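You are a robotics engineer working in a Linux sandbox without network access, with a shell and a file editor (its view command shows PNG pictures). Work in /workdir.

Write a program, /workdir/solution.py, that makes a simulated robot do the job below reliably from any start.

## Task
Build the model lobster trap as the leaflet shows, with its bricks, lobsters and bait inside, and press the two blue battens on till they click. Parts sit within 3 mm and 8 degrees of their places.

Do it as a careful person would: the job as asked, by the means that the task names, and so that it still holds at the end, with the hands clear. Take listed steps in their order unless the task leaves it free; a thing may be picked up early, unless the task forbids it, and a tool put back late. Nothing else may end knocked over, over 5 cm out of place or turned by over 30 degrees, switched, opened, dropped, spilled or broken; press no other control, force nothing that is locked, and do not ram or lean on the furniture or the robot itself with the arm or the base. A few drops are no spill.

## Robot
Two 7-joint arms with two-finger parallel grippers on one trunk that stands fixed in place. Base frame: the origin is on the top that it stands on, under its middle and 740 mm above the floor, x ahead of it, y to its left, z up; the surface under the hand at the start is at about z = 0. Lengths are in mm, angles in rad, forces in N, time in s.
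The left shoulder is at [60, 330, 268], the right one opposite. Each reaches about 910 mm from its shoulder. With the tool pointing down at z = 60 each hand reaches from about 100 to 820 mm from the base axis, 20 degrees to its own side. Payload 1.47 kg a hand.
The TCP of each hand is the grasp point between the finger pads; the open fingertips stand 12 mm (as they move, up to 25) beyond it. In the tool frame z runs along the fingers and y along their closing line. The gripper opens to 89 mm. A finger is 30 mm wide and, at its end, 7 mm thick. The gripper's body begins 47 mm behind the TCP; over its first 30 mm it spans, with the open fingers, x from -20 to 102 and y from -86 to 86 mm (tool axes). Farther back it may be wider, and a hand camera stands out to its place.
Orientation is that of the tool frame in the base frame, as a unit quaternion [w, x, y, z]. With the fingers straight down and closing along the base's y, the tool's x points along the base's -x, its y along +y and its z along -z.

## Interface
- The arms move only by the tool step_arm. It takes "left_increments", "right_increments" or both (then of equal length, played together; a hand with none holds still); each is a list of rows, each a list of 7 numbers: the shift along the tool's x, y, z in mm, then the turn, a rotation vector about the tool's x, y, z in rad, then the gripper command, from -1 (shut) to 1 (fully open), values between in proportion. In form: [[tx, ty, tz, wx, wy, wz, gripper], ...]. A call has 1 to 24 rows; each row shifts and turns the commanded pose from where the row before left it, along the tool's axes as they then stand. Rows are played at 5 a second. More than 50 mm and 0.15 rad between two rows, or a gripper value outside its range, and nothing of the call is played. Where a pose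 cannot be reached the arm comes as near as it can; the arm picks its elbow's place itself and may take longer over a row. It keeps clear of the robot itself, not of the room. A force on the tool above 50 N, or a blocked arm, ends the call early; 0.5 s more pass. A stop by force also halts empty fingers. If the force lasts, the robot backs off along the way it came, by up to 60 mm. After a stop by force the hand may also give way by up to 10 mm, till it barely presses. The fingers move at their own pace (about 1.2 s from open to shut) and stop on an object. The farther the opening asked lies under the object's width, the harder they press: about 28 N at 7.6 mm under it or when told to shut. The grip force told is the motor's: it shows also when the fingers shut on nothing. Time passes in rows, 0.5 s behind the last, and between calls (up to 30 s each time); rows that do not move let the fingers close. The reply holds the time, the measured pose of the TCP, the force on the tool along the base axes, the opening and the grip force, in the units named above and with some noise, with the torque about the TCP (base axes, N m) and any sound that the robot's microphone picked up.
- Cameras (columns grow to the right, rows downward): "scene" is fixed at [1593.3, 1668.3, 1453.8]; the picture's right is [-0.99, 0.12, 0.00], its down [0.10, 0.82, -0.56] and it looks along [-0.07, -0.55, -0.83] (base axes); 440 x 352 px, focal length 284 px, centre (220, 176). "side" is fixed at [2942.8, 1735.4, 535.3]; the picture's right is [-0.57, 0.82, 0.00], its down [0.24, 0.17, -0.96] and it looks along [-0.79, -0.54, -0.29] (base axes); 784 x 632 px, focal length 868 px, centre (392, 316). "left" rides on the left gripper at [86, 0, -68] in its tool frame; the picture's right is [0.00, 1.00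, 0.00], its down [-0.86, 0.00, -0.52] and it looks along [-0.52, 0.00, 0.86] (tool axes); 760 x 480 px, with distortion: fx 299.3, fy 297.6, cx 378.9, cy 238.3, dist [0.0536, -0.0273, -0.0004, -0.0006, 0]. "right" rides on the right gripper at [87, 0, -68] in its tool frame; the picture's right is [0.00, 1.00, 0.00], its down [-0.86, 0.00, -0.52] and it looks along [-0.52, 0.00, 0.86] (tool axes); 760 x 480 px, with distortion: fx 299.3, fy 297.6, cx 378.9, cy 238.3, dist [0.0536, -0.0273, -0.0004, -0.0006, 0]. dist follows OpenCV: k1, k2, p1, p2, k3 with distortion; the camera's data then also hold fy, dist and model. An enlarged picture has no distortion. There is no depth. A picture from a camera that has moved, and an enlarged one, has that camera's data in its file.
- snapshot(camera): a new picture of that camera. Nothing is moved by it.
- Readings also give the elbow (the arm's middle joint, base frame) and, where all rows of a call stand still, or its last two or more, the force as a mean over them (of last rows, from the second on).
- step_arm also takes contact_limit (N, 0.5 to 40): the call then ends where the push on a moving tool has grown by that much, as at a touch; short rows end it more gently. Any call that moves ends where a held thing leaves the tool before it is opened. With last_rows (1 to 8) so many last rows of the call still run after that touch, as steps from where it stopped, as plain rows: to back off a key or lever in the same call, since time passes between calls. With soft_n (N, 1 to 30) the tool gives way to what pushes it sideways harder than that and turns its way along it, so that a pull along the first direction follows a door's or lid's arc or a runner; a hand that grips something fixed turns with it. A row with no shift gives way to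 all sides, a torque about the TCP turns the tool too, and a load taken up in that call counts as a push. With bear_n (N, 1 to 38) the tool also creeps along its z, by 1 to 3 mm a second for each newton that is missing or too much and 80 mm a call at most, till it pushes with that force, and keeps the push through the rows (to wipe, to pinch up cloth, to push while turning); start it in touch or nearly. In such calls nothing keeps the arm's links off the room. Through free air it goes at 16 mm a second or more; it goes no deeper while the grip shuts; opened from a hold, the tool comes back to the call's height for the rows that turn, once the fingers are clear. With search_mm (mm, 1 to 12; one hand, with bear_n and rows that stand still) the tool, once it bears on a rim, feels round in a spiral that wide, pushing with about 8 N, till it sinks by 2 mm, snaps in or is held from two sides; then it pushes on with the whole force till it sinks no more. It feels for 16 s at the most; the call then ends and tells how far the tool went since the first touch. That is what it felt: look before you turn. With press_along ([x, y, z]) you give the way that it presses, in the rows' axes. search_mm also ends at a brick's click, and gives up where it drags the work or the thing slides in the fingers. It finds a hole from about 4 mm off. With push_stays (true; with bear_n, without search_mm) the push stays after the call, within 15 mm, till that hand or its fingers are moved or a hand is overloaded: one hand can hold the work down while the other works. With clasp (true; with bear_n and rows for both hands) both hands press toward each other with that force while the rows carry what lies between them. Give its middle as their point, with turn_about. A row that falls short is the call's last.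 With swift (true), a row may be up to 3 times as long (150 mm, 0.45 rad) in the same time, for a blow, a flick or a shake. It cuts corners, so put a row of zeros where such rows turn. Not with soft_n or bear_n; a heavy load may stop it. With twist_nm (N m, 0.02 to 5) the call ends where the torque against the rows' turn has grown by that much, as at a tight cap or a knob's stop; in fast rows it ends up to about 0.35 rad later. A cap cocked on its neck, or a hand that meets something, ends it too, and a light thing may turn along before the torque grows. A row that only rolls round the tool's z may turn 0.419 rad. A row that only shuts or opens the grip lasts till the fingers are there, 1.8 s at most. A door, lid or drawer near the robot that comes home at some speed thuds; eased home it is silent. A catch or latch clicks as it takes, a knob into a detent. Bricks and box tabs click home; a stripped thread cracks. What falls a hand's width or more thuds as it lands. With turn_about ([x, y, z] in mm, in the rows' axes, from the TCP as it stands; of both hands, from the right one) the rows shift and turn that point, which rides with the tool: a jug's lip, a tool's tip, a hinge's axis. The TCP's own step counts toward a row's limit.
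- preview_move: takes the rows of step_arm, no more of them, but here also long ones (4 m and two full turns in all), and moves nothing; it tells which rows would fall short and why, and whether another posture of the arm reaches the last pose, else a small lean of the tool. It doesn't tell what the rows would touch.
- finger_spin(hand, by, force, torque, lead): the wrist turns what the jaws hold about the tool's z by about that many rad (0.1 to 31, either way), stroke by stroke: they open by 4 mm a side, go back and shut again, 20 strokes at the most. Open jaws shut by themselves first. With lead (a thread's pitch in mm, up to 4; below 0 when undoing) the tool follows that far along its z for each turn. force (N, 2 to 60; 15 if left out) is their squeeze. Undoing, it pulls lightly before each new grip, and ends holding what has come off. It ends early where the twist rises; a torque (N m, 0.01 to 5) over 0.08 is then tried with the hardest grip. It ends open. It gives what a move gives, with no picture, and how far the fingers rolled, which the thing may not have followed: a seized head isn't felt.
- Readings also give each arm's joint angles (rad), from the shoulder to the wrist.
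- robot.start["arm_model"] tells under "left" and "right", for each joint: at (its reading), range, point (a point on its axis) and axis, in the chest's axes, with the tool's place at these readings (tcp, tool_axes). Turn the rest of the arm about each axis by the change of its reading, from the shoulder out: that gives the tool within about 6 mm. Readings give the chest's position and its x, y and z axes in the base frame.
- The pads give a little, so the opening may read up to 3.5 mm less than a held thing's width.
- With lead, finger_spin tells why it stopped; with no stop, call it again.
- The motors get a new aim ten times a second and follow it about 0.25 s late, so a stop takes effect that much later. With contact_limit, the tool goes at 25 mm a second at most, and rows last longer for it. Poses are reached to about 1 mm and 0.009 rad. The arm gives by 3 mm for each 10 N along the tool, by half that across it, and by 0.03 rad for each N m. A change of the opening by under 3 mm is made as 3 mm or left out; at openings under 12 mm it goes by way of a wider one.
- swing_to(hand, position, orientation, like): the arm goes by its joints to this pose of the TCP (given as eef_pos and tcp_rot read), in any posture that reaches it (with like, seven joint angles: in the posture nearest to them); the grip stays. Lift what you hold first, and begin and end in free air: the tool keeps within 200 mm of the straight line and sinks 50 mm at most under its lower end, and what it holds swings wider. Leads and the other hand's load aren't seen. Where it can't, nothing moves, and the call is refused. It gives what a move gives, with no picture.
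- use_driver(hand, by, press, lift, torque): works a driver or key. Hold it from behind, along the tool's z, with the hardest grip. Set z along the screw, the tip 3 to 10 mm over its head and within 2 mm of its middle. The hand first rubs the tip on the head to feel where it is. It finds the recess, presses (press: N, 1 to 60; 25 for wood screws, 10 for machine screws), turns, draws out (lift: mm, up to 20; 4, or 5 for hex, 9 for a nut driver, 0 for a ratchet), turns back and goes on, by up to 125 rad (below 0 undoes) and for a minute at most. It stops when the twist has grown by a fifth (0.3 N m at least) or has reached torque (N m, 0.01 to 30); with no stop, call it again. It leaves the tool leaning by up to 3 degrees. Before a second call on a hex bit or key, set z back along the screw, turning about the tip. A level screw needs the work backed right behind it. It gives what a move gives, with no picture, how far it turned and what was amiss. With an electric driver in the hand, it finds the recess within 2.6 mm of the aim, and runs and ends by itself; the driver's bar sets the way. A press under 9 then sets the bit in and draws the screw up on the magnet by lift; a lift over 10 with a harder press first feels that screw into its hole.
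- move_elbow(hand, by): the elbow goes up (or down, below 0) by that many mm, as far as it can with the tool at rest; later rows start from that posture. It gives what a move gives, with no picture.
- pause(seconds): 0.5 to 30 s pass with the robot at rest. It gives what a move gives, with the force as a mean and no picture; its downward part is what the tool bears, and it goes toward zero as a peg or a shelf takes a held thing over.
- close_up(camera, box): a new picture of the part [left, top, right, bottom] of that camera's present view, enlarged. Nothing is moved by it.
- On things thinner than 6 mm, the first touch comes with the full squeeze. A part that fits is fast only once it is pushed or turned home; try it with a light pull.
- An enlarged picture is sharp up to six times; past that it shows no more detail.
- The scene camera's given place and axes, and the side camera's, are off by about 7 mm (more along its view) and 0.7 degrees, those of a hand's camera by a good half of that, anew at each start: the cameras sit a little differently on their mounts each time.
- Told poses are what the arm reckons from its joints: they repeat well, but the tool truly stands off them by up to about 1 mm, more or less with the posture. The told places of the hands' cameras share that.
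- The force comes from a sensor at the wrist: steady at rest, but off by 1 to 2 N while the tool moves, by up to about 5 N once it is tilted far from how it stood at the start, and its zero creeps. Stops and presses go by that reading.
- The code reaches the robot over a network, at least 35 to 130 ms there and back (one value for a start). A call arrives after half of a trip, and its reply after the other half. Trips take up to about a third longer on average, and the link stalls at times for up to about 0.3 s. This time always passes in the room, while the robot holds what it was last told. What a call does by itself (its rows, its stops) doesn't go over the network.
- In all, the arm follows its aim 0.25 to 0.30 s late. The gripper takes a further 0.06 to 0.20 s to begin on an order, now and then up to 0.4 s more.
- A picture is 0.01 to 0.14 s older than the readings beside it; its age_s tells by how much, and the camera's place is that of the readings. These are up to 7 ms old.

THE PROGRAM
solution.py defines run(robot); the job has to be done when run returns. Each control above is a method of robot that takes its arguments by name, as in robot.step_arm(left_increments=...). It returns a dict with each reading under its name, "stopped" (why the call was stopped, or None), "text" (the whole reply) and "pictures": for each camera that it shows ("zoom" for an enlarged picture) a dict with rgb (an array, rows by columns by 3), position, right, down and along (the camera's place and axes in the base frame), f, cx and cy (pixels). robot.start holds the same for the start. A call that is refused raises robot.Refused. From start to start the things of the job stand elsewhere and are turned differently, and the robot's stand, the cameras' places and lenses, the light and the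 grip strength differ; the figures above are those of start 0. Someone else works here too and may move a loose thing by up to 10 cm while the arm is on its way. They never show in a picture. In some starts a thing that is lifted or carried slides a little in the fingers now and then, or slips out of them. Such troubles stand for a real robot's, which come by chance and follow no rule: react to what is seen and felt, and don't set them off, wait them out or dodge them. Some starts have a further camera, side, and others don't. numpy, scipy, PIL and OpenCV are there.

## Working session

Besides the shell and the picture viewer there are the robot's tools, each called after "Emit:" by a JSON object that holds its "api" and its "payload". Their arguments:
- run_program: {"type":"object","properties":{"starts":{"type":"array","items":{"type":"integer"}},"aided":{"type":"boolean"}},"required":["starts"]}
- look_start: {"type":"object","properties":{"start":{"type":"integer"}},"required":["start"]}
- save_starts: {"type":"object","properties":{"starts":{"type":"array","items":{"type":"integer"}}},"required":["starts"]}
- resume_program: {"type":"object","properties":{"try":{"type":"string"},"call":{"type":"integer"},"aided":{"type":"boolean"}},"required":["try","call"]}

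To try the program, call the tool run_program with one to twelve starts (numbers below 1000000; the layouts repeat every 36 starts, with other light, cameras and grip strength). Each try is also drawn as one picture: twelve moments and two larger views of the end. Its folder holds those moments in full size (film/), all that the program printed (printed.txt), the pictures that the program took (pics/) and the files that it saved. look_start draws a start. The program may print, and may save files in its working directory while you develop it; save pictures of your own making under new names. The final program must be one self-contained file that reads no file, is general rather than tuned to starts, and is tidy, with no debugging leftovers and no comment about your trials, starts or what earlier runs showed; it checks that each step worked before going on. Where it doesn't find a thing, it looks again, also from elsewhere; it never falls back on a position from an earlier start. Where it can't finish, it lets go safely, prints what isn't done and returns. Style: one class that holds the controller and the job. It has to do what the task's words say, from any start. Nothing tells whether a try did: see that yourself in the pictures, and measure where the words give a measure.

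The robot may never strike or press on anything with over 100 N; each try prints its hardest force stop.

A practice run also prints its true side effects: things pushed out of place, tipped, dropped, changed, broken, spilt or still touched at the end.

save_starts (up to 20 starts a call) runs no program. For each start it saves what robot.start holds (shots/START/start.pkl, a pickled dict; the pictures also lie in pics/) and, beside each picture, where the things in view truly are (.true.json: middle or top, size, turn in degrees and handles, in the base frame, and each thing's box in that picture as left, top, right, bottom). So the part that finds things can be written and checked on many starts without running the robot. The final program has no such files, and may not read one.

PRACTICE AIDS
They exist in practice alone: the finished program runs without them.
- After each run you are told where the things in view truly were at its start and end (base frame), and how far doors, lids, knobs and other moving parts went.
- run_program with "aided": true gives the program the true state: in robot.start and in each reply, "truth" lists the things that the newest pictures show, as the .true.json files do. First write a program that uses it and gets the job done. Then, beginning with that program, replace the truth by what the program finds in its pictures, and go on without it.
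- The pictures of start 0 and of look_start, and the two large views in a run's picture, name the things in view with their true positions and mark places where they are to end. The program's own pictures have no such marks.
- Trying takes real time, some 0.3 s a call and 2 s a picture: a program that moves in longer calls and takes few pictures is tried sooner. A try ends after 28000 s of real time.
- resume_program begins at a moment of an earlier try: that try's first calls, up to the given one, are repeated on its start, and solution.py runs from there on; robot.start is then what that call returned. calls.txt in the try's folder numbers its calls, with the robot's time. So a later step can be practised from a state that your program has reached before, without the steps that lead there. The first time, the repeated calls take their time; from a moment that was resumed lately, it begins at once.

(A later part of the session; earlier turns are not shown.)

```bash
cd /workdir && wc -l src/*.py && cat src/a_geom.py src/b_parts.py
```

```text
   189 src/a_geom.py
   134 src/b_parts.py
   201 src/c_arm.py
   594 src/d_sight.py
   151 src/e_plan.py
   902 src/f_job.py
   115 src/z_dev.py
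  2286 total
from contextlib import contextmanager, suppress
from functools import lru_cache
from itertools import islice, product
from types import SimpleNamespace as Record

import cv2
import numpy as np
from scipy.linalg import eigh
from scipy.optimize import least_squares
from scipy.spatial import ConvexHull
from scipy.spatial.transform import Rotation

X, Y, Z = np.eye(3)
HANDS = {"left": 1, "right": -1}
WOOD = ("wood",)


# ---------------------------------------------------------------- rigid poses (4 x 4, mm)

def turn(vector):
    return cv2.Rodrigues(np.asarray(vector, float))[0]


def turn_vector(matrix):
    return Rotation.from_matrix(matrix).as_rotvec()


def pose(position=(0, 0, 0), axes=None, yaw=0.0):
    result = np.eye(4)
    result[:3, :3] = turn(Z * yaw) @ (np.eye(3) if axes is None else axes)
    result[:3, 3] = position
    return result


def invert(p):
    return pose(-p[:3, :3].T @ p[:3, 3], p[:3, :3].T)


def shifted(p, by):
    return pose(p[:3, 3] + by, p[:3, :3])


def apply(p, points):
    return np.asarray(points, float) @ p[:3, :3].T + p[:3, 3]


def twisted(p, twist):
    """The pose moved by a shift and a turn, both in its own axes."""
    return p @ pose(twist[:3], turn(twist[3:]))


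def twist_between(a, b):
    step = invert(a) @ b
    return np.r_[step[:3, 3], turn_vector(step[:3, :3])]


def upright(axes):
    """The nearest true rotation."""
    left, _, right = np.linalg.svd(np.asarray(axes, float))
    return left @ right


def unit(v):
    return v / np.maximum(np.linalg.norm(v, axis=-1, keepdims=True), 1e-9)


# ---------------------------------------------------------------- shapes made of convex solids

def solid(corners, spacing=2.5):
    """A convex solid with points along its edges.

    An edge point is a row: place, tangent, the two face normals, whether the edge is sharp (smooth ones show only
    as outlines) and how far it lies sunk under its face.
    """
    hull = ConvexHull(corners)
    normals = hull.equations[:, :3]
    rows = []
    for i, (face, neighbours) in enumerate(zip(hull.simplices, hull.neighbors)):
        for k, j in enumerate(neighbours):
            bend = normals[i] @ normals[j]
            if j > i and bend < 0.9999:
                a, b = hull.points[np.delete(face, k)]
                length = np.linalg.norm(b - a)
                count = max(1, int(round(length / spacing)))
                rows += [np.r_[a + (b - a) * (n + 0.5) / count, (b - a) / length, normals[i], normals[j],
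                               bend < 0.75, 0] for n in range(count)]
    planes = hull.equations[np.unique(hull.equations.round(4), axis=0, return_index=True)[1]]
    return Record(corners=hull.points[hull.vertices], planes=planes, edges=np.array(rows))


def box(x, y, z, spacing=2.5):
    return solid([(a, b, c) for a in x for b in y for c in z], spacing)


def circle(radius, count):
    angles = np.arange(count) * 2 * np.pi / count
    return radius * np.c_[np.cos(angles), np.sin(angles), np.zeros(count)]


def lathe(x, y, profile, count=20):
    return solid(np.vstack([circle(radius, count) + (x, y, z) for radius, z in profile]))


def ring(x, y, z, radius, facing=1, sunk=1.0):
    """Edge points of a hole's rim, which lies sunk under the face at z."""
    out = circle(1.0, 16)
    normal = np.tile(Z * facing, (16, 1))
    return np.c_[out * radius + (x, y, z - facing * sunk), np.cross(Z, out), normal, normal, np.ones(16),
                 np.full(16, sunk)]


def blob(middle, radii, yaw=0.0):
    """An ellipsoid with a flat top and bottom."""
    corners = np.vstack([circle(np.sqrt(1 - h * h), 12) + (0, 0, h / 0.85) for h in (-0.85, -0.45, 0, 0.45, 0.85)])
    return solid(apply(pose(middle, yaw=yaw), corners * radii), 2.0)


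def shape(solids, rings=(), colours=WOOD):
    corners = np.vstack([s.corners for s in solids])
    size = np.ptp(corners, axis=0)
    inner = [s.corners.mean(0) + (s.corners - s.corners.mean(0)) * share for s in solids for share in (0.3, 0.6)]
    return Record(solids=solids, corners=corners, edges=np.vstack([s.edges for s in solids] + list(rings)),
                  colours=colours, hue=colours[:1], inner=thinned(np.vstack(inner), 150), middle=corners.min(0) + size / 2,
                  radius=np.linalg.norm(size) / 2)


def joined(bodies):
    """One shape from several, given as (shape, pose)."""
    def moved(rows, where):
        return np.c_[apply(where, rows[:, :3]), (rows[:, 3:12].reshape(-1, 3) @ where[:3, :3].T).reshape(-1, 9),
                     rows[:, 12:]]

    solids = [Record(corners=apply(where, s.corners), planes=s.planes @ invert(where), edges=np.zeros((0, 14)))
              for form, where in bodies for s in form.solids]
    return shape(solids, [moved(form.edges, where) for form, where in bodies])


def thinned(rows, most):
    return rows if len(rows) <= most else rows[np.linspace(0, len(rows) - 1, most).astype(int)]


def surface(solids, spacing):
    """Points spread over the faces of solids."""
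    points = []
    for part in solids:
        for a, b, c in part.corners[ConvexHull(part.corners).simplices]:
            count = int(max(np.linalg.norm(u - v) for u, v in ((a, b), (b, c), (c, a))) / spacing) + 1
            i, j = np.triu_indices(count + 1)
            points.append(a + np.outer(i / count, b - a) + np.outer(1 - j / count, c - a))
    points = np.vstack([part.corners for part in solids] + points)
    return points[np.unique(np.floor(points / spacing), axis=0, return_index=True)[1]]


def depth_in(solids, points):
    """How far each point lies inside the solids (below 0: outside)."""
    return -np.min([(points @ part.planes[:, :3].T + part.planes[:, 3]).max(1) for part in solids], axis=0)


def span(middle, width):
    return middle - width / 2, middle + width / 2


# ---------------------------------------------------------------- height maps

def relief(bodies, middle, half, step, growth):
    """The height of the table and of bodies (shape, pose) round a point; the bodies are widened by growth."""
    corner, count = np.asarray(middle[:2], float) - half, int(2 * half / step) + 1
    heights = np.zeros((count, count))
    for form, where in bodies:
        for part in form.solids:
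            corners = apply(where, part.corners)
            low = np.clip(np.ceil((corners[:, :2].min(0) - growth - corner) / step), 0, count).astype(int)
            high = np.clip(np.floor((corners[:, :2].max(0) + growth - corner) / step) + 1, 0, count).astype(int)
            if (high > low).all():
                normals = part.planes[:, :3] @ where[:3, :3].T
                level = normals @ where[:3, 3] - part.planes[:, 3] + growth * np.hypot(normals[:, 0], normals[:, 1])
                x, y = (corner[k] + step * np.arange(low[k], high[k]) for k in (0, 1))
                rise = np.where(np.abs(normals[:, 2]) < 1e-5, 1e-5, normals[:, 2])
                z = (level - x[:, None, None] * normals[:, 0] - y[:, None] * normals[:, 1]) / rise
                top = np.minimum(z[..., rise > 0].min(2), corners[:, 2].max())
                patch = heights[low[0]:high[0], low[1]:high[1]]
                patch[:] = np.maximum(patch, np.where(top >= z[..., rise < 0].max(2), top, 0))
    return Record(corner=corner, step=step, heights=heights)


def headroom(ground, points):
    """The least height of each set of points above a height map."""
    cells = np.clip(np.rint((points[..., :2] - ground.corner) / ground.step).astype(int), 0, len(ground.heights) - 1)
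    return (points[..., 2] - ground.heights[cells[..., 0], cells[..., 1]]).min(-1)


# ---------------------------------------------------------------- the kit (each part's origin lies where it is seated)

SIDES = (-1, 1)
PEGS = (-54, -18, 18, 54)
TRAY_TOP = 18


def floor_shape():
    solids = [box((-129, 129), span(35.5 * n, 31), (0, 5)) for n in range(-2, 3)]
    solids += [box(span(x, 24), (-y, y), (5, 20)) for x, y in ((-115, 90), (0, 72), (115, 90))]
    for x, y, outer, inner, top in ((-57.4, 53, (67.3, 35.6), (57.6, 25.4), 11), (56, 36, (39.8, 22), (27, 9.3), 15)):
        for middle in (-y, y):
            for s in SIDES:
                solids += [box(span(x, outer[0]), (middle + s * inner[1] / 2, middle + s * outer[1] / 2), (5, top)),
                           box((x + s * inner[0] / 2, x + s * outer[0] / 2), span(middle, outer[1]), (5, top))]
    holes = [(x, s * y) for s in SIDES for x, y in ((-115, 80), (-115, 58), (0, 58), (115, 58), (115, 80))]
    return shape(solids + [lathe(-57.5, 0, [(2, 5), (2, 44), (1, 46)], 8)], [ring(x, y, 20, 3.8) for x, y in holes])


def posts(apart, thickness, height):
    return [part for x in (-apart, apart) for part in (box(span(x, 14), span(0, thickness), (0, height)),
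                                                       lathe(x, 0, [(2.2, -12), (3.5, -9.5), (3.5, 0)], 12))]


def frame_shape(rails, pegs, rings):
    return shape(posts(58, 16, 68) + [box((-68, 68), (-8, 8), (68, 82))] + [box((-51, 51), (-2, 2), z) for z in rails]
                 + [lathe(x, 0, [(2.5, 82), (2.5, 96), (1.5, 98)], 12) for x in pegs], rings)


def bevelled(length, width, height, bevel=0.28):
    """A block whose outline is a little smaller than its faces, since its edges are rounded."""
    return box(span(0, length - 2 * bevel), span(0, width - 2 * bevel), (bevel, height - bevel))


def strip_shape(length, width, height, holes, radius, colours):
    rings = [ring(x, 0, z, radius, facing, 0.7) for x in holes for z, facing in ((height, 1), (0, -1))]
    return shape([bevelled(length, width, height)], rings, colours)


def lobster_shape():
    solids = [blob((3.1, 0, 7.8), (17, 10.6, 6.9)), blob((-16.3, 0, 6.1), (6.3, 9.4, 6.4)),
              blob((-22.3, 0, 5.3), (6.3, 8.8, 5.5)), blob((-28.3, 0, 4.5), (6.3, 8.2, 4.7)),
              blob((-35.3, 0, 2.4), (5.6, 11.2, 2.6)), box((-12, 12), (-3.9, 3.9), (-9, 2))]
    for s in SIDES:
        solids += [blob((17, s * 11.4, 3.8), (8, 2.6, 2.8), s * 0.75), blob((30.4, s * 15.8, 4.8), (11, 6, 4.6), s * -0.22)]
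    return shape(solids, colours=("lobster", "brick"))


def buoy_shape():
    profiles = ([(2, -10), (3, -8), (3, 0)], [(7, 0), (7, 12.3)], [(3, 69.5), (3, 80)],
                [(11.8, 12.3), (15, 18), (15, 42), (12.3, 54.5), (4.5, 69.5)])
    return shape([lathe(0, 0, profile) for profile in profiles], colours=("buoy", "paper", "wood"))


def leaflet_shape():
    sheet = solid([(x - back, y, z) for x, z in ((0, 0), (-152, 270)) for y in (-210, 210) for back in (0, 3)], 6)
    backing = solid([(x - back, y, z) for x, z in ((-3, 3), (-143, 252)) for y in (-200, 200) for back in (0, 16)])
    backing.edges = backing.edges[:0]  # it has no edges to show; it tells a drawing of a part from the part itself
    return shape([sheet, backing, box((-193, 0), (-210, 210), (0, 2), 6)], colours=("paper",))


def half_turns(form, axes):
    """The moves that map a shape onto itself: none, and half turns about axes through its middle."""
    return [pose()] + [pose(form.middle) @ pose(axes=turn(axis * np.pi)) @ pose(-form.middle) for axis in axes]


def lying(form, turns, supports=(0, TRAY_TOP)):
    """The poses of a shape that is turned so and lies on the table or a tray."""
    return [pose(Z * (z - (form.corners @ turn(vector)[2]).min()), turn(vector)) for vector in turns for z in supports]


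def grip(axis, width, face, slides, target=None):
    """A way to pinch a part: the closing axis, the width there, the box that the pinched faces span, the shifts of
    the fingers that may be tried, and the point that they are best centred on."""
    ticks = [np.linspace(low, high, int((high - low) / 1.5) + 1) for low, high in face]
    points = np.stack(np.meshgrid(*ticks), -1).reshape(-1, 3)
    return Record(axis=axis, width=width, points=points, slides=slides, target=points.mean(0) if target is None else target)


def kind(name, form, seats=(), flips=(), usual=(), rests=(), grips=(), entry=0.0, round_=False):
    """A sort of thing: its seats in the trap, the axes of its like turns, how it usually lies, the turns in which it
    can be laid on the table, its grips, and the height over its seat at which it starts to engage."""
    return Record(name=name, shape=form, seats=list(seats), flips=half_turns(form, flips), usual=list(usual),
                  rests=lying(form, rests, [0]), grips=grips, entry=entry, round=round_)


def make_kinds():
    level, side, end = Z * 0, X * np.pi / 2, Y * np.pi / 2
    slotted, across, middle = [pose(Z * TRAY_TOP)], np.pi / 2, (0, 0)
    near, far = (0, -5, 5, -10, 10), (0, -8, 8, -16, 16, -28, 28, -42, 42)
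    tray = shape([box((-164.5, 164.5), (-134.5, 134.5), (0, TRAY_TOP), 5)], colours=("tray",))
    tray.inner = thinned(tray.edges[:, :3], 60) * (0.95, 0.94, 0) + Z * (TRAY_TOP - 2)
    bead = shape([lathe(0, 0, [(8, 0), (12, 4), (12, 20), (6, 28)], 24)],
                 [ring(0, 0, 28, 2.7, 1, 0.7), ring(0, 0, 0, 2.7, -1, 0.7)], ("bead", "brick"))
    brick = shape([bevelled(56, 24, 18)], colours=("brick", "lobster"))
    panel = shape(posts(115, 11, 80) + [box((-108, 108), (-2.5, 2.5), (z, z + 16)) for z in (4, 34, 64)])
    end_frame, net_frame = frame_shape([(6, 22), (37, 53)], PEGS, []), frame_shape([(0, 4)], [], [ring(0, 0, 82, 3.3)])
    lath = strip_shape(256, 18, 8, (-115, 115), 3.05, WOOD)
    batten = strip_shape(136, 16, 10, PEGS, 2.8, ("batten",))
    lobster, buoy = lobster_shape(), buoy_shape()
    bar = grip(Y, 16, ((-64, 64), middle, (68, 82)), far)

    def edgewise(low, high, length=50, thickness=4):
        return grip(Z, high - low, ((-length, length), span(0, thickness), ((low + high) / 2,) * 2), far)

    return {sort.name: sort for sort in (
        kind("floor", floor_shape(), usual=[pose()]),
        kind("leaflet", leaflet_shape(), usual=[pose()]),
        kind("tray", tray, flips=[Z], usual=[pose()]),
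        kind("bead", bead, [pose((-57.5, 0, 5))], [], lying(bead, [level]), [level, end],
             [grip(Y, 24, ((-3, 3), middle, (4, 20)), near)], 41, True),
        kind("lobster", lobster, [pose((56, s * 36, 15)) for s in SIDES], [], slotted, [level],
             [grip(Y, 21, ((-18, 6), middle, (3, 12)), (0, -2, 2), np.array([-8, 0, 7.5]))], 9),
        kind("brick", brick, [pose((-57.4, s * 53, 5)) for s in SIDES], [X, Y, Z], lying(brick, [level, side]), [level],
             [grip(Y, 24, ((-28, 28), middle, (0, 18)), far[:7]), grip(X, 56, (middle, (-12, 12), (0, 18)), near),
              grip(Z, 18, ((-28, 28), (-12, 12), (9, 9)), far[:7])], 6),
        kind("side panel", panel, [pose((0, s * 80, 20)) for s in SIDES], [Z], slotted, [side],
             [grip(Y, 5, ((-64, 64), middle, (64, 80)), far)] + [edgewise(z, z + 16, 64, 5) for z in (4, 34, 64)], 12),
        kind("end frame", end_frame, [pose((s * 115, 0, 20), yaw=across) for s in SIDES], [Z], slotted, [side],
             [bar, edgewise(6, 22), edgewise(37, 53)], 12),
        kind("net frame", net_frame, [pose((0, 0, 20), yaw=across)], [Z], slotted, [side],
             [bar, edgewise(0, 4), edgewise(68, 82), edgewise(0, 82)], 12),
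        kind("lath", lath, [pose((0, y, 102)) for y in PEGS], [X, Y, Z], [pose(Z * 26)], [level],
             [grip(Y, 18, ((-64, 64), middle, (0, 8)), far), edgewise(0, 8, 64, 18)], 16),
        kind("buoy", buoy, [pose((0, 0, 102))], [], slotted + lying(buoy, [end]), [end],
             [grip(Y, 30, ((-3, 3), middle, (18, 42)), near)], 10, True),
        kind("batten", batten, [pose((s * 115, 0, 112), yaw=across) for s in SIDES], [X, Y, Z], lying(batten, [level]), [level],
             [grip(Y, 16, ((-64, 64), middle, (0, 10)), far), edgewise(0, 10, 64, 16)], 7))}


KINDS = make_kinds()
PARTS = ("bead", "lobster", "brick", "side panel", "end frame", "net frame", "lath", "buoy", "batten")  # the leaflet's order
```

```bash
cd /workdir && cat src/c_arm.py src/e_plan.py
```

```text
# ---------------------------------------------------------------- the gripper (tool axes) and the arm

OPEN = 88.8
CAMERA = pose((86.5, 0, -68), turn(Y * -0.544) @ turn(Z * np.pi / 2))


def tip_depth(gap):
    """How far the fingertips stand beyond the TCP."""
    return np.sqrt(55 ** 2 - (gap / 2 - 9) ** 2) - 30


@lru_cache(maxsize=64)
def finger_solids(gap, opened):
    """The two fingers, with the room they sweep between two openings."""
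    inner, outer, low, high = gap / 2, opened / 2, tip_depth(gap), tip_depth(opened)
    solids = []
    for side in (-1, 1):
        outline = [(x, side * y, z) for y in (inner, outer + 7.5)
                   for x, z in ((-16, high - 45), (16, high - 45), (-16, low - 2.5), (16, low - 2.5), (-13.5, low),
                                (13.5, low))]
        solids += [solid(outline), box((-9, 9), (side * (inner + 7), side * (outer + 14.5)), (high - 45, low - 7.5))]
    return solids


@lru_cache(maxsize=64)
def body_solids(gap):
    half, tip = gap / 2, tip_depth(gap)
    knuckle = min(half + 47, 86)
    solids = [solid([(a * x, b * y, z) for a in (-1, 1) for b in (-1, 1) for x, y, z in ((23, 50, -44), (39, 47, -150))]),
              box((-56, -28), (-20, 20), (-120, -78)), lathe(0, 0, [(42, -185), (42, -150)], 10)]
    for side in (-1, 1):
        solids.append(solid([(x, side * y, z) for x in (-7, 7) for y, z in (
            (half + 14, tip - 38), (knuckle, tip - 64), (knuckle, tip - 82), (45, -90), (half + 8, tip - 50))]))
        solids.append(solid([(x, side * y, z) for x in (-15, 15) for y, z in (
            (half + 2, tip - 44), (half + 19, tip - 39), (half + 22, tip - 52), (32, -58), (9, -50))]))
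    return solids


CAMERA_SOLIDS = [solid(apply(CAMERA, box((-14, 14), (-13, 13), (-26, 0)).corners) - X * 7),
                 solid([(x, y, z + dz) for x, z in ((78, -88), (33, -120)) for y in (-6, 6) for dz in (-6, 6)])]
CAMERA_SHAPE = shape(CAMERA_SOLIDS)


@lru_cache(maxsize=64)
def hand_shape(gap):
    return shape(finger_solids(gap, gap) + body_solids(gap))


@lru_cache(maxsize=64)
def hand_points(gap, opened):
    """Points on the fingers, and points on the rest of the hand."""
    return surface(finger_solids(gap, opened), 3.0), surface(body_solids(opened) + CAMERA_SOLIDS, 9.0)


def arm_of(model, chest):
    """An arm's joints in the base frame, at the readings of its model."""
    return Record(at=np.array(model["at"]), range=np.array(model["range"]), points=apply(chest, model["point"]),
                  axes=unit(np.array(model["axis"]) @ chest[:3, :3].T),
                  tool=chest @ pose(model["tcp"], upright(np.transpose(model["tool_axes"]))))


def arm_state(arm, joints):
    """Tool poses, points on the joints and their axes, for rows of joint angles."""
    moved = np.tile(np.eye(4), (len(joints), 1, 1))
    steps = Rotation.from_rotvec(((joints - arm.at)[..., None] * arm.axes).reshape(-1, 3)).as_matrix()
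    steps = steps.reshape(-1, 7, 3, 3)
    points, axes = np.zeros((2, len(joints), 7, 3))
    for k in range(7):
        points[:, k] = moved[:, :3, :3] @ arm.points[k] + moved[:, :3, 3]
        axes[:, k] = moved[:, :3, :3] @ arm.axes[k]
        moved[:, :3, :3] = moved[:, :3, :3] @ steps[:, k]
        moved[:, :3, 3] = points[:, k] - moved[:, :3, :3] @ arm.points[k]
    return moved @ arm.tool, points, axes


def leeway(arm, joints):
    """How far (rad) rows of joint angles are from the stops and from a stretched elbow."""
    return np.min([(joints - arm.range[:, 0]).min(-1), (arm.range[:, 1] - joints).min(-1), joints[..., 3] - 0.5], axis=0)


def postures(arm, targets, swivel=0.0):
    """Joint angles for tool poses, and their leeway (below 0 where out of reach).
    The elbow is on top, or swivelled outward by a roll of the upper arm."""
    offset = targets[:, :3, 3] - 150 * targets[:, :3, 2] - arm.points[1]
    joints = np.tile([0, 0.2, swivel, 1.7, 0, 1.3, 0], (len(targets), 1))
    joints[:, 0] = np.arctan2(offset[:, 1], offset[:, 0]) * arm.axes[0, 2]
    free = [0, 1, 3, 4, 5]
    for _ in range(16):
        tools, points, axes = arm_state(arm, joints)
        along = tools[:, None, :3, 2]
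        miss = np.c_[(targets - tools)[:, :3, 3] / 300, (targets - tools)[:, :3, 2]]
        slope = np.concatenate([np.cross(axes, tools[:, None, :3, 3] - points) / 300, np.cross(axes, along)], 2)[:, free]
        step = np.linalg.solve(slope @ slope.transpose(0, 2, 1) + 2e-3 * np.eye(5), slope @ miss[..., None])[..., 0]
        joints[:, free] += step / np.maximum(1, np.abs(step).max(1, keepdims=True) / 0.35)
    tools, _, axes = arm_state(arm, joints)
    joints[:, 6] = np.arctan2((np.cross(tools[:, :3, 0], targets[:, :3, 0]) * axes[:, 6]).sum(1),
                              (tools[:, :3, 0] * targets[:, :3, 0]).sum(1))
    return joints, np.where(np.abs(miss).max(1) < 0.005, leeway(arm, joints), -1)


def follow(arm, joints, path):
    """The joint angles along a path when the joints move as little as they can; None if the arm can't follow."""
    result = []
    for target in path:
        for _ in range(8):
            (tool,), (points,), (axes,) = arm_state(arm, joints[None])
            miss = np.r_[(target - tool)[:3, 3] / 300, turn_vector(target[:3, :3] @ tool[:3, :3].T)]
            slope = np.c_[np.cross(axes, tool[:3, 3] - points) / 300, axes]
            joints = joints + slope @ np.linalg.solve(slope.T @ slope + 2e-4 * np.eye(6), miss)
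            if np.abs(miss).max() < 0.01:
                break
        else:
            return None
        result.append(joints)
    return np.array(result)


HAND_BALLS = np.array([(0, 0, -165, 55), (0, 0, -105, 62), (0, 45, -62, 45), (0, -45, -62, 45), (87, 0, -80, 26),
                       (55, 0, -105, 20), (0, 28, -10, 38), (0, -28, -10, 38)], float)
COLUMN_BALLS = np.array([(60, 330 * side, z, 60) for side in (-1, 1) for z in range(20, 290, 40)], float)


def moved_balls(tools, balls):
    """Balls (x, y, z, radius) that ride with a tool, for rows of its poses."""
    return np.array([np.c_[apply(tool, balls[:, :3]), balls[:, 3]] for tool in tools])


def link_balls(arm, joints):
    """Balls that cover the links from the shoulder to the wrist, for rows of joint angles.
    The shoulder, the upper arm and the forearm each have a part that bulges toward the other arm."""
    _, points, axes = arm_state(arm, joints)
    shoulder, upper, elbow, wrist, flange = (points[:, k] for k in (1, 2, 3, 4, 6))
    lower = wrist + 0.8 * axes[:, 4] * ((elbow - wrist) * axes[:, 4]).sum(1, keepdims=True)
    inward, up, back = -np.sign(arm.points[0, 1]) * axes, unit(upper - shoulder), unit(lower - wrist)
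    bulge, cuff = shoulder + 48 * inward[:, 1] + 16 * np.cross(axes[:, 1], up), wrist + 50 * inward[:, 5]
    links = ((shoulder, shoulder + 58 * inward[:, 1], 1, 56), (bulge + 15 * up, bulge + 110 * up, 3, 48),
             (shoulder, upper, 5, 64), (upper, elbow, 1, 72), (elbow, lower, 2, 65), (lower, wrist, 5, 62),
             (cuff + 140 * back, cuff, 2, 48), (wrist, flange, 2, 58))
    return np.stack([np.c_[a + (b - a) * (n + 1) / count, np.full(len(a), radius)]
                     for a, b, count, radius in links for n in range(count)], 1)


def ball_gap(first, second):
    """The least distance between each row of balls and one set of balls."""
    apart = np.linalg.norm(first[..., None, :3] - second[:, :3], axis=-1)
    return (apart - first[..., None, 3] - second[:, 3]).min((-1, -2))


def link_gap(arm, joints, tall):
    """How far the links keep off some tall balls, for rows of joint angles."""
    return ball_gap(link_balls(arm, joints)[:, 1:10], tall)


def clear_postures(arm, targets, tall):
    """Postures with the elbow swivelled where that keeps the links off the tall balls, their leeway, and that gap."""
    joints, room = postures(arm, targets)
    gap = link_gap(arm, joints, tall)
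    for swivel in (0.75, -0.5):
        tight = np.flatnonzero((gap < 15) & (room > 0))
        if len(tight):
            swivelled, slack = postures(arm, targets[tight], swivel)
            wider = link_gap(arm, swivelled, tall)
            better = (wider > gap[tight] + 4) & (slack > 0.12)
            for old, new in ((joints, swivelled), (room, slack), (gap, wider)):
                old[tight[better]] = new[better]
    return joints, room, gap


def sag(arm, joints):
    """How far the elbow is below its highest place for the same tool pose."""
    tools, points, _ = arm_state(arm, joints[None])
    return arm_state(arm, postures(arm, tools)[0])[1][0, 3, 2] - points[0, 3, 2]


def drawn_in(arm, tool, radius):
    """A tool pose, brought level toward the shoulder till it is within a radius of it."""
    out = (tool[:3, 3] - arm.points[0]) * (1, 1, 0)
    return shifted(tool, -unit(out) * max(np.linalg.norm(out) - radius, 0))


def glide(start, end, step, winding=0):
    """Poses from start to end in even rows; winding adds whole turns to the roll about the tool's z."""
    axis = np.cross(start[:3, 2], end[:3, 2])
    tilt = unit(axis) * np.arctan2(np.linalg.norm(axis), start[:3, 2] @ end[:3, 2])
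    rest = (turn(tilt) @ start[:3, :3]).T @ end[:3, :3]
    roll = np.arctan2(rest[1, 0], rest[0, 0]) + 2 * np.pi * winding
    way = end[:3, 3] - start[:3, 3]
    count = int(np.ceil(max(np.linalg.norm(way) / step, np.hypot(np.linalg.norm(tilt), roll) / 0.14, 1)))
    return [pose(start[:3, 3] + way * t, turn(tilt * t) @ start[:3, :3] @ turn(Z * roll * t))
            for t in np.arange(1, count + 1) / count]


def looking(point, distance, heading, elevation, raised=0.0):
    """The tool pose whose camera sees a point from that way, while it looks more steeply by the angle raised."""
    def ray(slope):
        return np.array([np.cos(heading) * np.cos(slope), np.sin(heading) * np.cos(slope), -np.sin(slope)])

    along, right = ray(elevation + raised), np.array([-np.sin(heading), np.cos(heading), 0])
    return pose(point - distance * ray(elevation), np.c_[right, np.cross(along, right), along]) @ invert(CAMERA)


# ---------------------------------------------------------------- choosing how to hold a part

STEEPEST = np.radians(54)


def slack_opening(width):
    """The least opening that lets a part go."""
    return max(width + 5, 13)


@lru_cache(maxsize=None)
def holds_of(name):
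    """The ways to hold a kind of part, in groups of one orientation: tool axes, TCP places and costs (part's frame),
    a few samples of the holds, and the sample that stands for each hold."""
    groups = []
    for way in KINDS[name].grips:
        tip, start = tip_depth(way.width), Y if way.axis[2] else Z
        for angle in np.arange(24) * np.pi / 12:
            for sign in SIDES:
                along = turn(way.axis * angle) @ start
                axes = np.c_[np.cross(sign * way.axis, along), sign * way.axis, along]
                x, _, z = ((way.points - way.target) @ axes).T
                slide, depth = (a.ravel() for a in np.meshgrid(way.slides, np.arange(-4, 20.0)))
                under = (np.abs(x - slide[:, None]) < 15) & (z < depth[:, None] - 0.4) & (z > depth[:, None] - 40)
                cover = under.sum(1) / min(len(x), 150)
                good = (cover > 0.3) & (depth < z[np.abs(x) < 20].max() + 4.5)
                cost = 1.2 * (1 - np.minimum(under.sum(1) / under[good].sum(1).max(initial=1), 1)) + np.abs(slide) / 30
                places = way.target + np.c_[slide, 0 * slide, depth - tip] @ axes.T
                if good.any():
                    _, samples, sample_of = np.unique(np.rint(slide[good] / 27), return_index=True, return_inverse=True)
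                    groups.append(Record(width=way.width, axes=axes, places=places[good], samples=samples, sample_of=sample_of,
                                         costs=(cost + way.width / 100 - 0.004 * depth)[good]))
    return groups


def like_poses(sort, where):
    """The poses in which a part would look the same."""
    if not sort.round:
        return [where @ flip for flip in sort.flips]
    count = 12 if abs(where[2, 2]) > 0.9 else 2
    return [where @ pose(yaw=np.arctan2(where[2, 1], where[2, 0]) + 2 * np.pi * k / count) for k in range(count)]


def lowest(points, cell):
    """Of the points over each cell of the ground, the lowest."""
    points = points[np.argsort(points[:, 2])]
    return points[np.unique(np.floor(points[:, :2] / cell) @ (1, 1000), return_index=True)[1]]


def grounds_at(bodies, point):
    """Height maps round a point for fingers in a tight spot, for fingers with room, and for the rest of the hand."""
    return [relief(bodies, point, half, step, growth) for half, step, growth in ((120, 1, 1.2), (120, 1, 4.5), (300, 3, 7))]


def hand_room(grounds, width, axes, places):
    """For a hand at these places: whether it is free, and whether there is room to open wider."""
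    fingers, rest = (lowest(points @ axes.T, cell) + places[:, None]
                     for points, cell in zip(hand_points(width, slack_opening(width)), (2.0, 6.0)))
    free = (headroom(grounds[0], fingers) > 1.4) & (headroom(grounds[2], rest) > 7)
    return free, headroom(grounds[1], fingers) > 1.4


def reach_costs(arm, tools, tall):
    """The cost of having an arm at these tool poses and a little above them.
    Its links must keep off the tall balls, and its hand off the columns under the shoulders."""
    raised = tools.copy()
    raised[:, 2, 3] = np.maximum(tools[:, 2, 3] + 60, 200)
    joints, room, gap = clear_postures(arm, np.concatenate([tools, raised]), tall)
    room, gap = (each.reshape(2, -1).min(0) for each in (room, gap))
    aside = ball_gap(moved_balls(tools, HAND_BALLS), COLUMN_BALLS)
    across = np.maximum(0, -tools[:, 1, 3] * np.sign(arm.points[0, 1])) / 300
    costs = across + 0.6 * np.abs(joints[:len(tools), 2]) + 2 * np.maximum(0, 0.5 - room)
    costs += np.maximum(0, 1 - gap / 20) + np.maximum(0, 3 - gap / 3) + np.maximum(0, 2.5 - aside / 16)
    return np.where((room > 0.12) & (gap > -2) & (aside > 0), costs, np.inf)


def stance(sort, place, grounds, tall, arms, shunned, among=None):
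    """One end of a transfer, where a part has a pose. It holds, for each hand and group of holds, each hold's cost
    at the best of the like poses and which pose that is. Shunned are tool poses that have failed."""
    poses, tried, tools = like_poses(sort, place), [], []
    for g, group in enumerate(holds_of(sort.name)):
        for w, where in enumerate(poses) if among is None or any(g in costs for costs in among.costs.values()) else ():
            axes = where[:3, :3] @ group.axes
            tilt = np.arccos(np.clip(-axes[2, 2], -1, 1))
            if tilt < STEEPEST:
                places = apply(where, group.places)
                free, roomy = hand_room(grounds, group.width, axes, places)
                if free.any():
                    costs = np.where(free, np.where(roomy, 0, 0.3) + 1.2 * tilt, np.inf)
                    costs += sum(np.linalg.norm(places - tool[:3, 3], axis=1) < 7
                                 for tool in shunned if (axes * tool[:3, :3]).sum() > 2.95)
                    tried.append((g, w, costs, len(tools) + group.sample_of))
                    tools += [pose(each, axes) for each in places[group.samples]]
    result = {hand: {} for hand in arms}
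    for hand, arm in arms.items() if tried else ():
        reach = reach_costs(arm, np.array(tools), tall)
        for g, w, costs, index in tried:
            best, which = result[hand].get(g, (np.inf, 0))
            result[hand][g] = np.minimum(best, costs + reach[index]), np.where(costs + reach[index] < best, w, which)
    return Record(where=place, poses=poses, grounds=grounds, costs=result)


@lru_cache(maxsize=None)
def widest_opening(name, g, k):
    """How wide the fingers may open at a hold for the part's own sake; 0 if the hand would run into the part."""
    group, edges = holds_of(name)[g], KINDS[name].shape.edges
    points = apply(invert(pose(group.places[k], group.axes)), thinned(edges[:, :3], 900))
    least, wide = slack_opening(group.width), min(group.width + 10, OPEN)
    if depth_in(finger_solids(group.width, least), points).max() > 0.5 or \
            depth_in(body_solids(group.width) + CAMERA_SOLIDS, points).max() > -4:
        return 0
    return max(wide, least) if depth_in(finger_solids(wide, wide), points).max() < -2.5 else least


def transfers(sort, take, give, hands):
    """Ways to bring a part from one stance to another in one grip, the best first."""
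    groups, ranked = holds_of(sort.name), []
    for hand in hands:
        for g in take.costs[hand].keys() & give.costs[hand].keys():
            costs = groups[g].costs + take.costs[hand][g][0] + give.costs[hand][g][0]
            ranked += [(costs[k], hand, g, k) for k in np.flatnonzero(np.isfinite(costs))]
    for cost, hand, g, k in sorted(ranked):
        if widest_opening(sort.name, g, k):
            group, start = groups[g], take.poses[take.costs[hand][g][1][k]]
            hold = pose(group.places[k], group.axes)
            tool = start @ hold
            roomy = hand_room(take.grounds, group.width, tool[:3, :3], tool[None, :3, 3])[1][0]
            yield Record(cost=cost, hand=hand, hold=hold, width=group.width, flip=invert(take.where) @ start,
                         tool=tool, goal=give.poses[give.costs[hand][g][1][k]],
                         opening=widest_opening(sort.name, g, k) if roomy else slack_opening(group.width))


def hands_apart(first, second):
    """Whether the hand that ends one transfer in the air is clear of the hand that begins the next one."""
    step, opened = invert(first.goal @ first.hold) @ second.tool, slack_opening(first.width)
    points = np.vstack([thinned(part, 250) for part in hand_points(second.width, second.opening)])
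    solids = finger_solids(first.width, opened) + body_solids(opened) + CAMERA_SOLIDS
    return step[2, 2] < 0.4 and depth_in(solids, apply(step, points)).max() < -10


def backed(tool, distance):
    """A tool pose, moved upward along the faces of the fingers."""
    across = tool[:3, 1]
    return shifted(tool, distance * unit(Z - across * across[2]))


def placed(sort, axes, point):
    """The pose of a part that is turned so and has its middle at a point."""
    return pose(point - axes @ sort.shape.middle, axes)
```

```bash
cd /workdir && sed -n 1,330p src/d_sight.py
```

```text
# ---------------------------------------------------------------- pictures

# the hue (degrees) and saturation of each colour in glaring light, at its palest and at its deepest; then their spread
COLOURS = {"wood": ((50, 0.15), (35, 0.35), (33, 0.88), 0.05), "buoy": ((50, 0.3), (45, 0.55), (48, 0.95), 0.045),
           "bead": ((11, 0.16), (20, 0.62), (27, 0.93), 0.035), "brick": ((10, 0.32), (11, 0.55), (18, 0.88), 0.035),
           "lobster": ((0, 0.3), (1, 0.45), (8, 0.93), 0.045), "batten": ((210, 0.45), (210, 0.55), (210, 0.9), 0.07),
           "tray": ((140, 0.15), (140, 0.22), (145, 0.4), 0.07), "table": ((210, 0.15), (210, 0.22), (210, 0.35), 0.07),
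           "paper": ((0, 0), (0, 0), (50, 0.1), 0.06)}
GLARE = 225
TABLE_CHROMA = (-0.18, 0.16)  # log(red / green), log(blue / green)


def view_of(picture, blockers):
    """An undistorted picture with its camera; blockers are bodies (shape, pose, growth) that may stand in the way."""
    told = pose(picture["position"], upright(np.transpose([picture[axis] for axis in ("right", "down", "along")])))
    smooth = cv2.GaussianBlur(picture["rgb"].astype(np.float32), (0, 0), 0.9)
    return Record(smooth=smooth, told=told, pose=told, f=picture["f"], blockers=blockers, maps={}, cast=np.zeros(2),
                  centre=np.array([picture["cx"], picture["cy"]]) - 0.5)


def edge_field(smooth):
    """The strength of edges times the cosine and the sine of twice their normal's direction."""
    root = np.sqrt(smooth + 20)
    gx, gy = (cv2.Sobel(root, cv2.CV_32F, *order, scale=0.125) for order in ((1, 0), (0, 1)))
    cosine, sine = (gx * gx - gy * gy) @ np.ones(3, np.float32), (gx * gy) @ np.full(3, 2, np.float32)
    return cv2.merge([cosine, sine]) / (np.hypot(cosine, sine) + 0.12)[..., None]


def edge_map(view, level):
    """The view's edge field, blurred and shrunk by two to the power of level."""
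    if level not in view.maps:
        view.maps[level] = cv2.pyrDown(edge_map(view, level - 1)) if level else edge_field(view.smooth)
    return view.maps[level]


def colour_cast(views):
    """By how much a camera shifts the chroma, judged from the table's."""
    pixels = np.log(np.vstack([view.smooth[::8, ::8].reshape(-1, 3) for view in views]) + 6)
    pixels, cast = pixels[:, ::2] - pixels[:, 1:2] - TABLE_CHROMA, np.zeros(2)
    for _ in range(25):
        weights = np.exp(-0.5 * np.minimum(((pixels - cast) ** 2).sum(1) / 0.06 ** 2, 60))
        cast = weights @ pixels / weights.sum()
    return np.clip(cast, -0.2, 0.2)


@lru_cache(maxsize=None)
def colour_table(colours):
    """How likely (0 to 255) each hue and saturation is to be one of the colours, without glare and with it."""
    def shade(hue, saturation):
        return saturation * np.exp(1j * np.radians(hue))

    shades, likely = shade(np.arange(361)[:, None, None], np.linspace(0, 1, 101)[:, None]), {}
    for name, (glaring, pale, deep, spread) in COLOURS.items():
        distances = [np.abs(shades - np.linspace(shade(*pale), shade(*end), 30)).min(2) for end in (deep, glaring)]
        likely[name] = np.exp(-0.5 * (np.minimum.accumulate(distances) / spread) ** 2)
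    return np.uint8(255 * np.minimum(sum(map(likely.get, colours)) / (np.max(list(likely.values()), 0) + 0.003), 1))


def colour_map(view, colours):
    """How likely (0 to 255) each pixel is to have one of the colours."""
    if colours not in view.maps:
        balanced = (view.smooth + 6) * np.exp(-np.insert(view.cast, 1, 0), dtype=np.float32)
        hue, saturation, value = cv2.split(cv2.cvtColor(balanced, cv2.COLOR_RGB2HSV))
        view.maps[colours] = colour_table(colours)[np.int32(value > GLARE), np.int32(hue + 0.5), np.int32(100 * saturation + 0.5)]
    return view.maps[colours]


def sample(image, pixels):
    return cv2.remap(image, np.asarray(pixels, np.float32), None, cv2.INTER_LINEAR, borderMode=cv2.BORDER_REPLICATE)


def project(view, points):
    """Pixels and depths of points in the base frame."""
    local = (points - view.pose[:3, 3]) @ view.pose[:3, :3]
    depth = np.maximum(local[..., 2], 1.0)
    return local[..., :2] / depth[..., None] * view.f + view.centre, depth


def in_picture(view, points):
    pixels, depth = project(view, points)
    return ((pixels > 5) & (pixels < np.array(view.smooth.shape[1::-1]) - 6)).all(-1) & (depth > 20)


def hidden(eye, points, bodies):
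    """Which points lie behind or inside one of the bodies, given as (shape, pose, growth)."""
    def passing(start, rays, middle, reach):
        nearest = np.clip(rays @ (middle - start) / (rays * rays).sum(1), 0, 1)
        return ((start - middle + rays * nearest[:, None]) ** 2).sum(1) < reach ** 2

    result = np.zeros(len(points), bool)
    for form, where, growth in bodies:
        start, rays = apply(invert(where), eye), (points - eye) @ where[:3, :3]
        index = np.flatnonzero(~result & passing(start, rays, form.middle, form.radius + 2 * abs(growth)))
        for part in form.solids if len(index) else ():
            height = part.planes[:, :3] @ start + part.planes[:, 3] - growth
            slope = part.planes[:, :3] @ rays[index].T
            cut = -height[:, None] / np.where(np.abs(slope) < 1e-9, 1e-9, slope)
            enter, leave = np.where(slope <= -1e-9, cut, 0).max(0), np.where(slope <= -1e-9, 1, cut).min(0)
            result[index] |= np.maximum(enter, 0) < np.minimum(leave, 1)
    return result


def facing_edges(form, eye):
    """The edge points of a shape that would show from a place in its own frame."""
    towards = eye - form.edges[:, :3]
    first, second = ((towards * form.edges[:, k:k + 3]).sum(1) > 0 for k in (6, 9))
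    return np.flatnonzero(np.where(form.edges[:, 12] > 0, first | second, first ^ second))


def mouths(edges):
    """Edge points, with the rims of holes raised to their faces."""
    return edges[:, :3] + edges[:, 6:9] * edges[:, 13:]


def visible_edges(view, form, where, others, most):
    """Indices of the edge points that the view shows, up to about the number given."""
    eye = view.pose[:3, 3]
    index = facing_edges(form, apply(invert(where), eye))
    index = thinned(index[in_picture(view, apply(where, form.edges[index, :3]))], 2 * most)
    bodies = [(form, where, -0.25)] + others + view.blockers
    return index[~hidden(eye, apply(where, mouths(form.edges[index])), bodies)]


def visible_inner(view, form, where, others):
    """The points inside a shape at which the view should show its colour."""
    points = apply(where, form.inner)
    return form.inner[in_picture(view, points) & ~hidden(view.pose[:3, 3], points, others + view.blockers)]


def pixel_slopes(view, where, local):
    """The pixels of a body's points, their depths, and how the pixels move with a twist of the body."""
    pixels, depth = project(view, apply(where, local))
    lens = np.concatenate([np.tile(np.eye(2) * view.f, (len(local), 1, 1)), (view.centre - pixels)[..., None]], 2)
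    by_shift = lens / depth[:, None, None] @ view.pose[:3, :3].T @ where[:3, :3]
    return pixels, depth, np.concatenate([by_shift, np.cross(local[:, None], by_shift)], 2)


def edge_normals(slopes, edges):
    return unit((slopes[..., :3] @ edges[:, 3:6, None])[:, ::-1, 0]) * (-1, 1)


def doubled(normals):
    return np.c_[normals[:, 0] ** 2 - normals[:, 1] ** 2, 2 * normals[:, 0] * normals[:, 1]].astype(np.float32)


# ---------------------------------------------------------------- fitting shapes to pictures

def evened(slopes):
    """Weights that favour the few edge points which alone pin down some way of moving."""
    lever = (slopes @ np.linalg.inv(slopes.T @ slopes + np.diag([3.0] * 3 + [3e3] * 3)) * slopes).sum(1)
    return 0.5 + 0.5 * lever / max(lever.mean(), 1e-9)


def pose_scores(form, where, twists, views, others, blur):
    """How well edges and colour agree with the views for each twist of a pose; blur is in mm."""
    edge, tint, edge_count, tint_count = 0, 0, 30, 10
    twists = twists.astype(np.float32)
    for view in views:
        edges = form.edges[visible_edges(view, form, where, others, 700 // (len(views) + 1))]
        if len(edges):
            pixels, depth, slopes = pixel_slopes(view, where, edges[:, :3])
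            normals = edge_normals(slopes, edges)
            weights = evened((normals[:, None] @ slopes)[:, 0] * depth[:, None] / view.f)
            level = int(np.clip(np.rint(np.log2(blur * view.f / np.median(depth))), 0, 5))
            moved = (twists @ slopes.reshape(-1, 6).T.astype(np.float32) + pixels.ravel()) / 2 ** level
            field = sample(edge_map(view, level), moved.reshape(len(twists), -1, 2))
            edge = edge + field.reshape(len(twists), -1) @ (doubled(normals) * weights[:, None]).ravel()
            edge_count += len(edges)
        inner = thinned(visible_inner(view, form, where, others), 60)
        if len(inner):
            pixels, _, slopes = pixel_slopes(view, where, inner)
            moved = (twists @ slopes.reshape(-1, 6).T + pixels.ravel()).reshape(len(twists), -1, 2)
            tint = tint + sample(colour_map(view, form.colours), moved).sum(1) / 255
            tint_count += len(inner)
    return np.zeros(len(twists)) + edge / edge_count + 0.4 * tint / tint_count


def search_pose(form, start, views, others, sigma):
    """The best pose found by ever narrower random draws; sigma maps normal draws to twists of the start."""
    rng = np.random.default_rng(0)
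    extent = np.linalg.norm(sigma[:3]) + 0.5 * form.radius * np.linalg.norm(sigma[3:])
    rounds = int(np.clip(np.log(max(extent, 0.1) / 0.5) / np.log(1.7), 1, 8))
    where, parents, offset = start, np.zeros((1, 6)), np.zeros(6)
    for stage in range(rounds):
        scale = 1.3 / 1.7 ** stage
        count = 900 if stage == 0 else 400
        draws = np.vstack([parents, parents[np.arange(count) % len(parents)] + scale * rng.normal(size=(count, 6))])
        scores = pose_scores(form, where, (draws - offset) @ sigma.T, views, others, 0.1 * extent * scale)
        parents = draws[np.argsort(0.003 * (draws ** 2).sum(1) - scores)[:max(3, 14 - 3 * stage)]]
        where, offset = twisted(where, sigma @ (parents[0] - offset)), parents[0]
    return where


def nearest_edges(view, colours, pixels, normals, spread):
    """For each edge point, the offset in pixels to the likeliest edge in the picture, and that edge's merit."""
    reach = int(np.clip(2.5 * np.median(spread), 3, 40))
    steps = np.arange(-reach - 2, reach + 3)
    across = pixels[:, None] + normals[:, None] * steps[None, :, None]
    along = normals[:, None, ::-1] * (-1, 1)
    colour = sum(sample(view.smooth, across + along * k) for k in (-1.5, 0, 1.5)) / 3
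    change = np.linalg.norm(colour[:, 2:] - colour[:, :-2], axis=2)
    strength = change / (2 * np.sqrt(colour.mean((1, 2))[:, None] + 20))
    left, middle, right = strength[:, :-2], strength[:, 1:-1], strength[:, 2:]
    tint = sample(colour_map(view, colours), across) / 255
    merit = np.where((middle >= left) & (middle > right) & (middle > 0.25), middle / (middle + 0.8), 0)
    merit = merit * (0.15 + 0.85 * np.maximum(tint[:, :-4], tint[:, 4:]))
    offset = steps[2:-2] + 0.5 * (right - left) / np.maximum(2 * middle - left - right, 1e-6)
    best = (merit * np.exp(-0.5 * np.minimum((offset / spread[:, None]) ** 2, 50))).argmax(1)
    rows = np.arange(len(best))
    return np.where(merit[rows, best] > 0, offset[rows, best], 0), merit[rows, best]


def edge_equations(view, form, where, index, spread_mm):
    """Misses (mm) of a shape's edges in a view, their weights, and their slopes for a twist of the shape."""
    edges = form.edges[index]
    pixels, depth, slopes = pixel_slopes(view, where, edges[:, :3])
    normals, scale = edge_normals(slopes, edges), view.f / depth
    spread = np.maximum(spread_mm * scale, 0.8)
    offset, merit = nearest_edges(view, form.colours, pixels, normals, spread)
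    weight = merit / (1 + (offset / spread) ** 2) ** 2 / (0.3 ** 2 + (0.6 / scale) ** 2)
    return Record(miss=offset / scale, weight=weight, slope=(normals[:, None] @ slopes)[:, 0] / scale[:, None],
                  found=np.minimum(merit / 0.4, 1) * (np.abs(offset) < np.maximum(0.6 * scale, 1.1)))


def found_share(sets):
    """The share of edges found. It is low too where those that pin down some shift are not, as at a strip's ends."""
    found, shifts = np.concatenate([e.found for e in sets]), np.vstack([e.slope[:, :3] for e in sets])
    weakest = eigh((shifts.T * found) @ shifts + 3 * np.eye(3), shifts.T @ shifts + 3 * np.eye(3))[0][0]
    return min(sum(e.found @ evened(e.slope) for e in sets) / (len(found) + 5), 1.6 * weakest)


def fit_pose(form, start, views, others, sigma):
    """Moves a shape onto its edges in the views, from a start whose doubt is sigma (as in search_pose).

    Gives the pose, the share of visible edges found, their number, the share of its colour, and the weight of
    the evidence for twists of the pose.
    """
    where, evidence, share, count = search_pose(form, start, views, others, sigma), np.zeros((6, 6)), 0.0, 0
    trust = np.linalg.inv(sigma @ sigma.T + np.diag([1e-6] * 3 + [1e-10] * 3))
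    for stage, spread in enumerate((1.0, 0.8, 0.6, 0.5, 0.4, 0.35)):
        if stage % 3 == 0:
            indices = [visible_edges(view, form, where, others, 1600 // (len(views) + 1)) for view in views]
        sets = [edge_equations(view, form, where, index, spread) for view, index in zip(views, indices) if len(index)]
        if sets:
            evidence = sum((e.slope.T * e.weight) @ e.slope for e in sets) / 6
            pull = trust @ twist_between(where, start) + sum((e.slope.T * e.weight) @ e.miss for e in sets) / 6
            where = twisted(where, np.linalg.solve(trust + evidence, pull))
            share, count = found_share(sets), sum(len(e.found) for e in sets)
    inner = [(view, apply(where, visible_inner(view, form, where, others))) for view in views]
    tint = [value for view, points in inner if len(points)
            for value in sample(colour_map(view, form.colours), project(view, points)[0][None])[0]]
    return Record(pose=where, share=share, count=count, tint=np.mean(tint) / 255 if tint else 0.0, evidence=evidence)


def insight(form, where, eye, bodies):
    """The weight of the evidence for twists of a shape's pose that a picture from a place would give."""
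    local = apply(invert(where), eye)
    edges = form.edges[thinned(facing_edges(form, local), 80)]
    edges = edges[~hidden(eye, apply(where, mouths(edges)), bodies)]
    normals = unit(np.cross(edges[:, 3:6], edges[:, :3] - local))
    slopes = np.c_[normals, np.cross(edges[:, :3], normals)]
    return slopes.T @ slopes / (1 + np.linalg.norm(local) / 200) ** 2


def doubt(where, shift, rise, spin, tilt, about=None):
    """The sigma of a pose that is unsure sideways, in height, about the vertical and in tilt, round a point of it."""
    back = where[:3, :3].T
    sigma = np.zeros((6, 6))
    sigma[:3, :3], sigma[3:, 3:] = back * (shift, shift, rise), back * (tilt, tilt, spin)
    if about is not None:
        sigma[:3, 3:] = np.cross(about, sigma[3:, 3:].T).T
    return sigma


# ---------------------------------------------------------------- finding shapes on the table

CELL = 2.5


def free_pixels(view):
    """1 where no blocker stands before the camera."""
    height, width = view.smooth.shape[:2]
    if "free" not in view.maps:
        pixels = np.dstack(np.meshgrid(np.arange(4, width, 8), np.arange(4, height, 8)))
        rays = np.c_[(pixels.reshape(-1, 2) - view.centre) / view.f, np.ones(pixels.size // 2)]
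        free = ~hidden(view.pose[:3, 3], apply(view.pose, 300 * rays), view.blockers).reshape(pixels.shape[:2])
        view.maps["free"] = cv2.erode(free.astype(np.float32), None)
    return cv2.resize(view.maps["free"], (width, height))


def plan_view(views, area, z, colours):
    """Edge field and colour share of the level plane at z as the views agree on it, over the box round an area
    (a convex outline); columns run along x."""
    (x0, y0), (x1, y1) = area.min(0), area.max(0)
    size = int((x1 - x0) / CELL), int((y1 - y0) / CELL)
    total, weights = 0, 0.3
    for view in views:
        lens = np.array([[view.f, 0, view.centre[0]], [0, view.f, view.centre[1]], [0, 0, 1]])
        plane = lens @ invert(view.pose)[:3] @ np.array([[CELL, 0, x0], [0, CELL, y0], [0, 0, z], [0, 0, 1]])
        step = view.f * CELL / max(view.pose[2, 3] - z, 50)
        stack = cv2.merge([view.smooth, colour_map(view, colours) / np.float32(255)])
        stack, free = (cv2.warpPerspective(image, plane, size, flags=cv2.INTER_LINEAR | cv2.WARP_INVERSE_MAP)
                       for image in (cv2.blur(stack, (int(step) | 1,) * 2), free_pixels(view)))
        ahead = plane[2, 0] * np.arange(size[0]) + plane[2, 1] * np.arange(size[1])[:, None] + plane[2, 2] > 50
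        weight = cv2.erode(free * ahead, None)[..., None]
        total = total + weight * np.dstack([edge_field(np.ascontiguousarray(stack[..., :3])), stack[..., 3] - 0.5])
        weights = weights + weight
    return (total / weights).astype(np.float32)


def table_outline(views, area):
    """The outline of the table's top, a little widened."""
    top = (plan_view(views, area, 0, ("table", "tray"))[..., 2] > 0.1).astype(np.uint8)
    top = cv2.dilate(cv2.erode(top, np.ones((5, 5))), np.ones((17, 17)))
    _, labels, stats, _ = cv2.connectedComponentsWithStats(top)
    sizes = stats[1:, cv2.CC_STAT_AREA]
    cells = np.argwhere(np.isin(labels, 1 + np.flatnonzero(sizes > 0.15 * sizes.max(initial=0))))[:, ::-1]
    return area.min(0) + CELL * cv2.convexHull(np.float32(cells))[:, 0] if len(cells) else area


def top_view(form, rest):
    """What shows of a resting shape from above: level edges (place, normal), and points of its top."""
    eye = apply(rest, form.middle) + Z * 1e5
    edges = form.edges[facing_edges(form, apply(invert(rest), eye))]
    for above, growth in ((0, -0.25), (20, 0.5)):
        edges = edges[~hidden(eye, apply(rest, mouths(edges)) + Z * above, [(form, rest, growth)])]
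    tangents = edges[:, 3:6] @ rest[:3, :3].T
    level = np.abs(tangents[:, 2]) < 0.7
```

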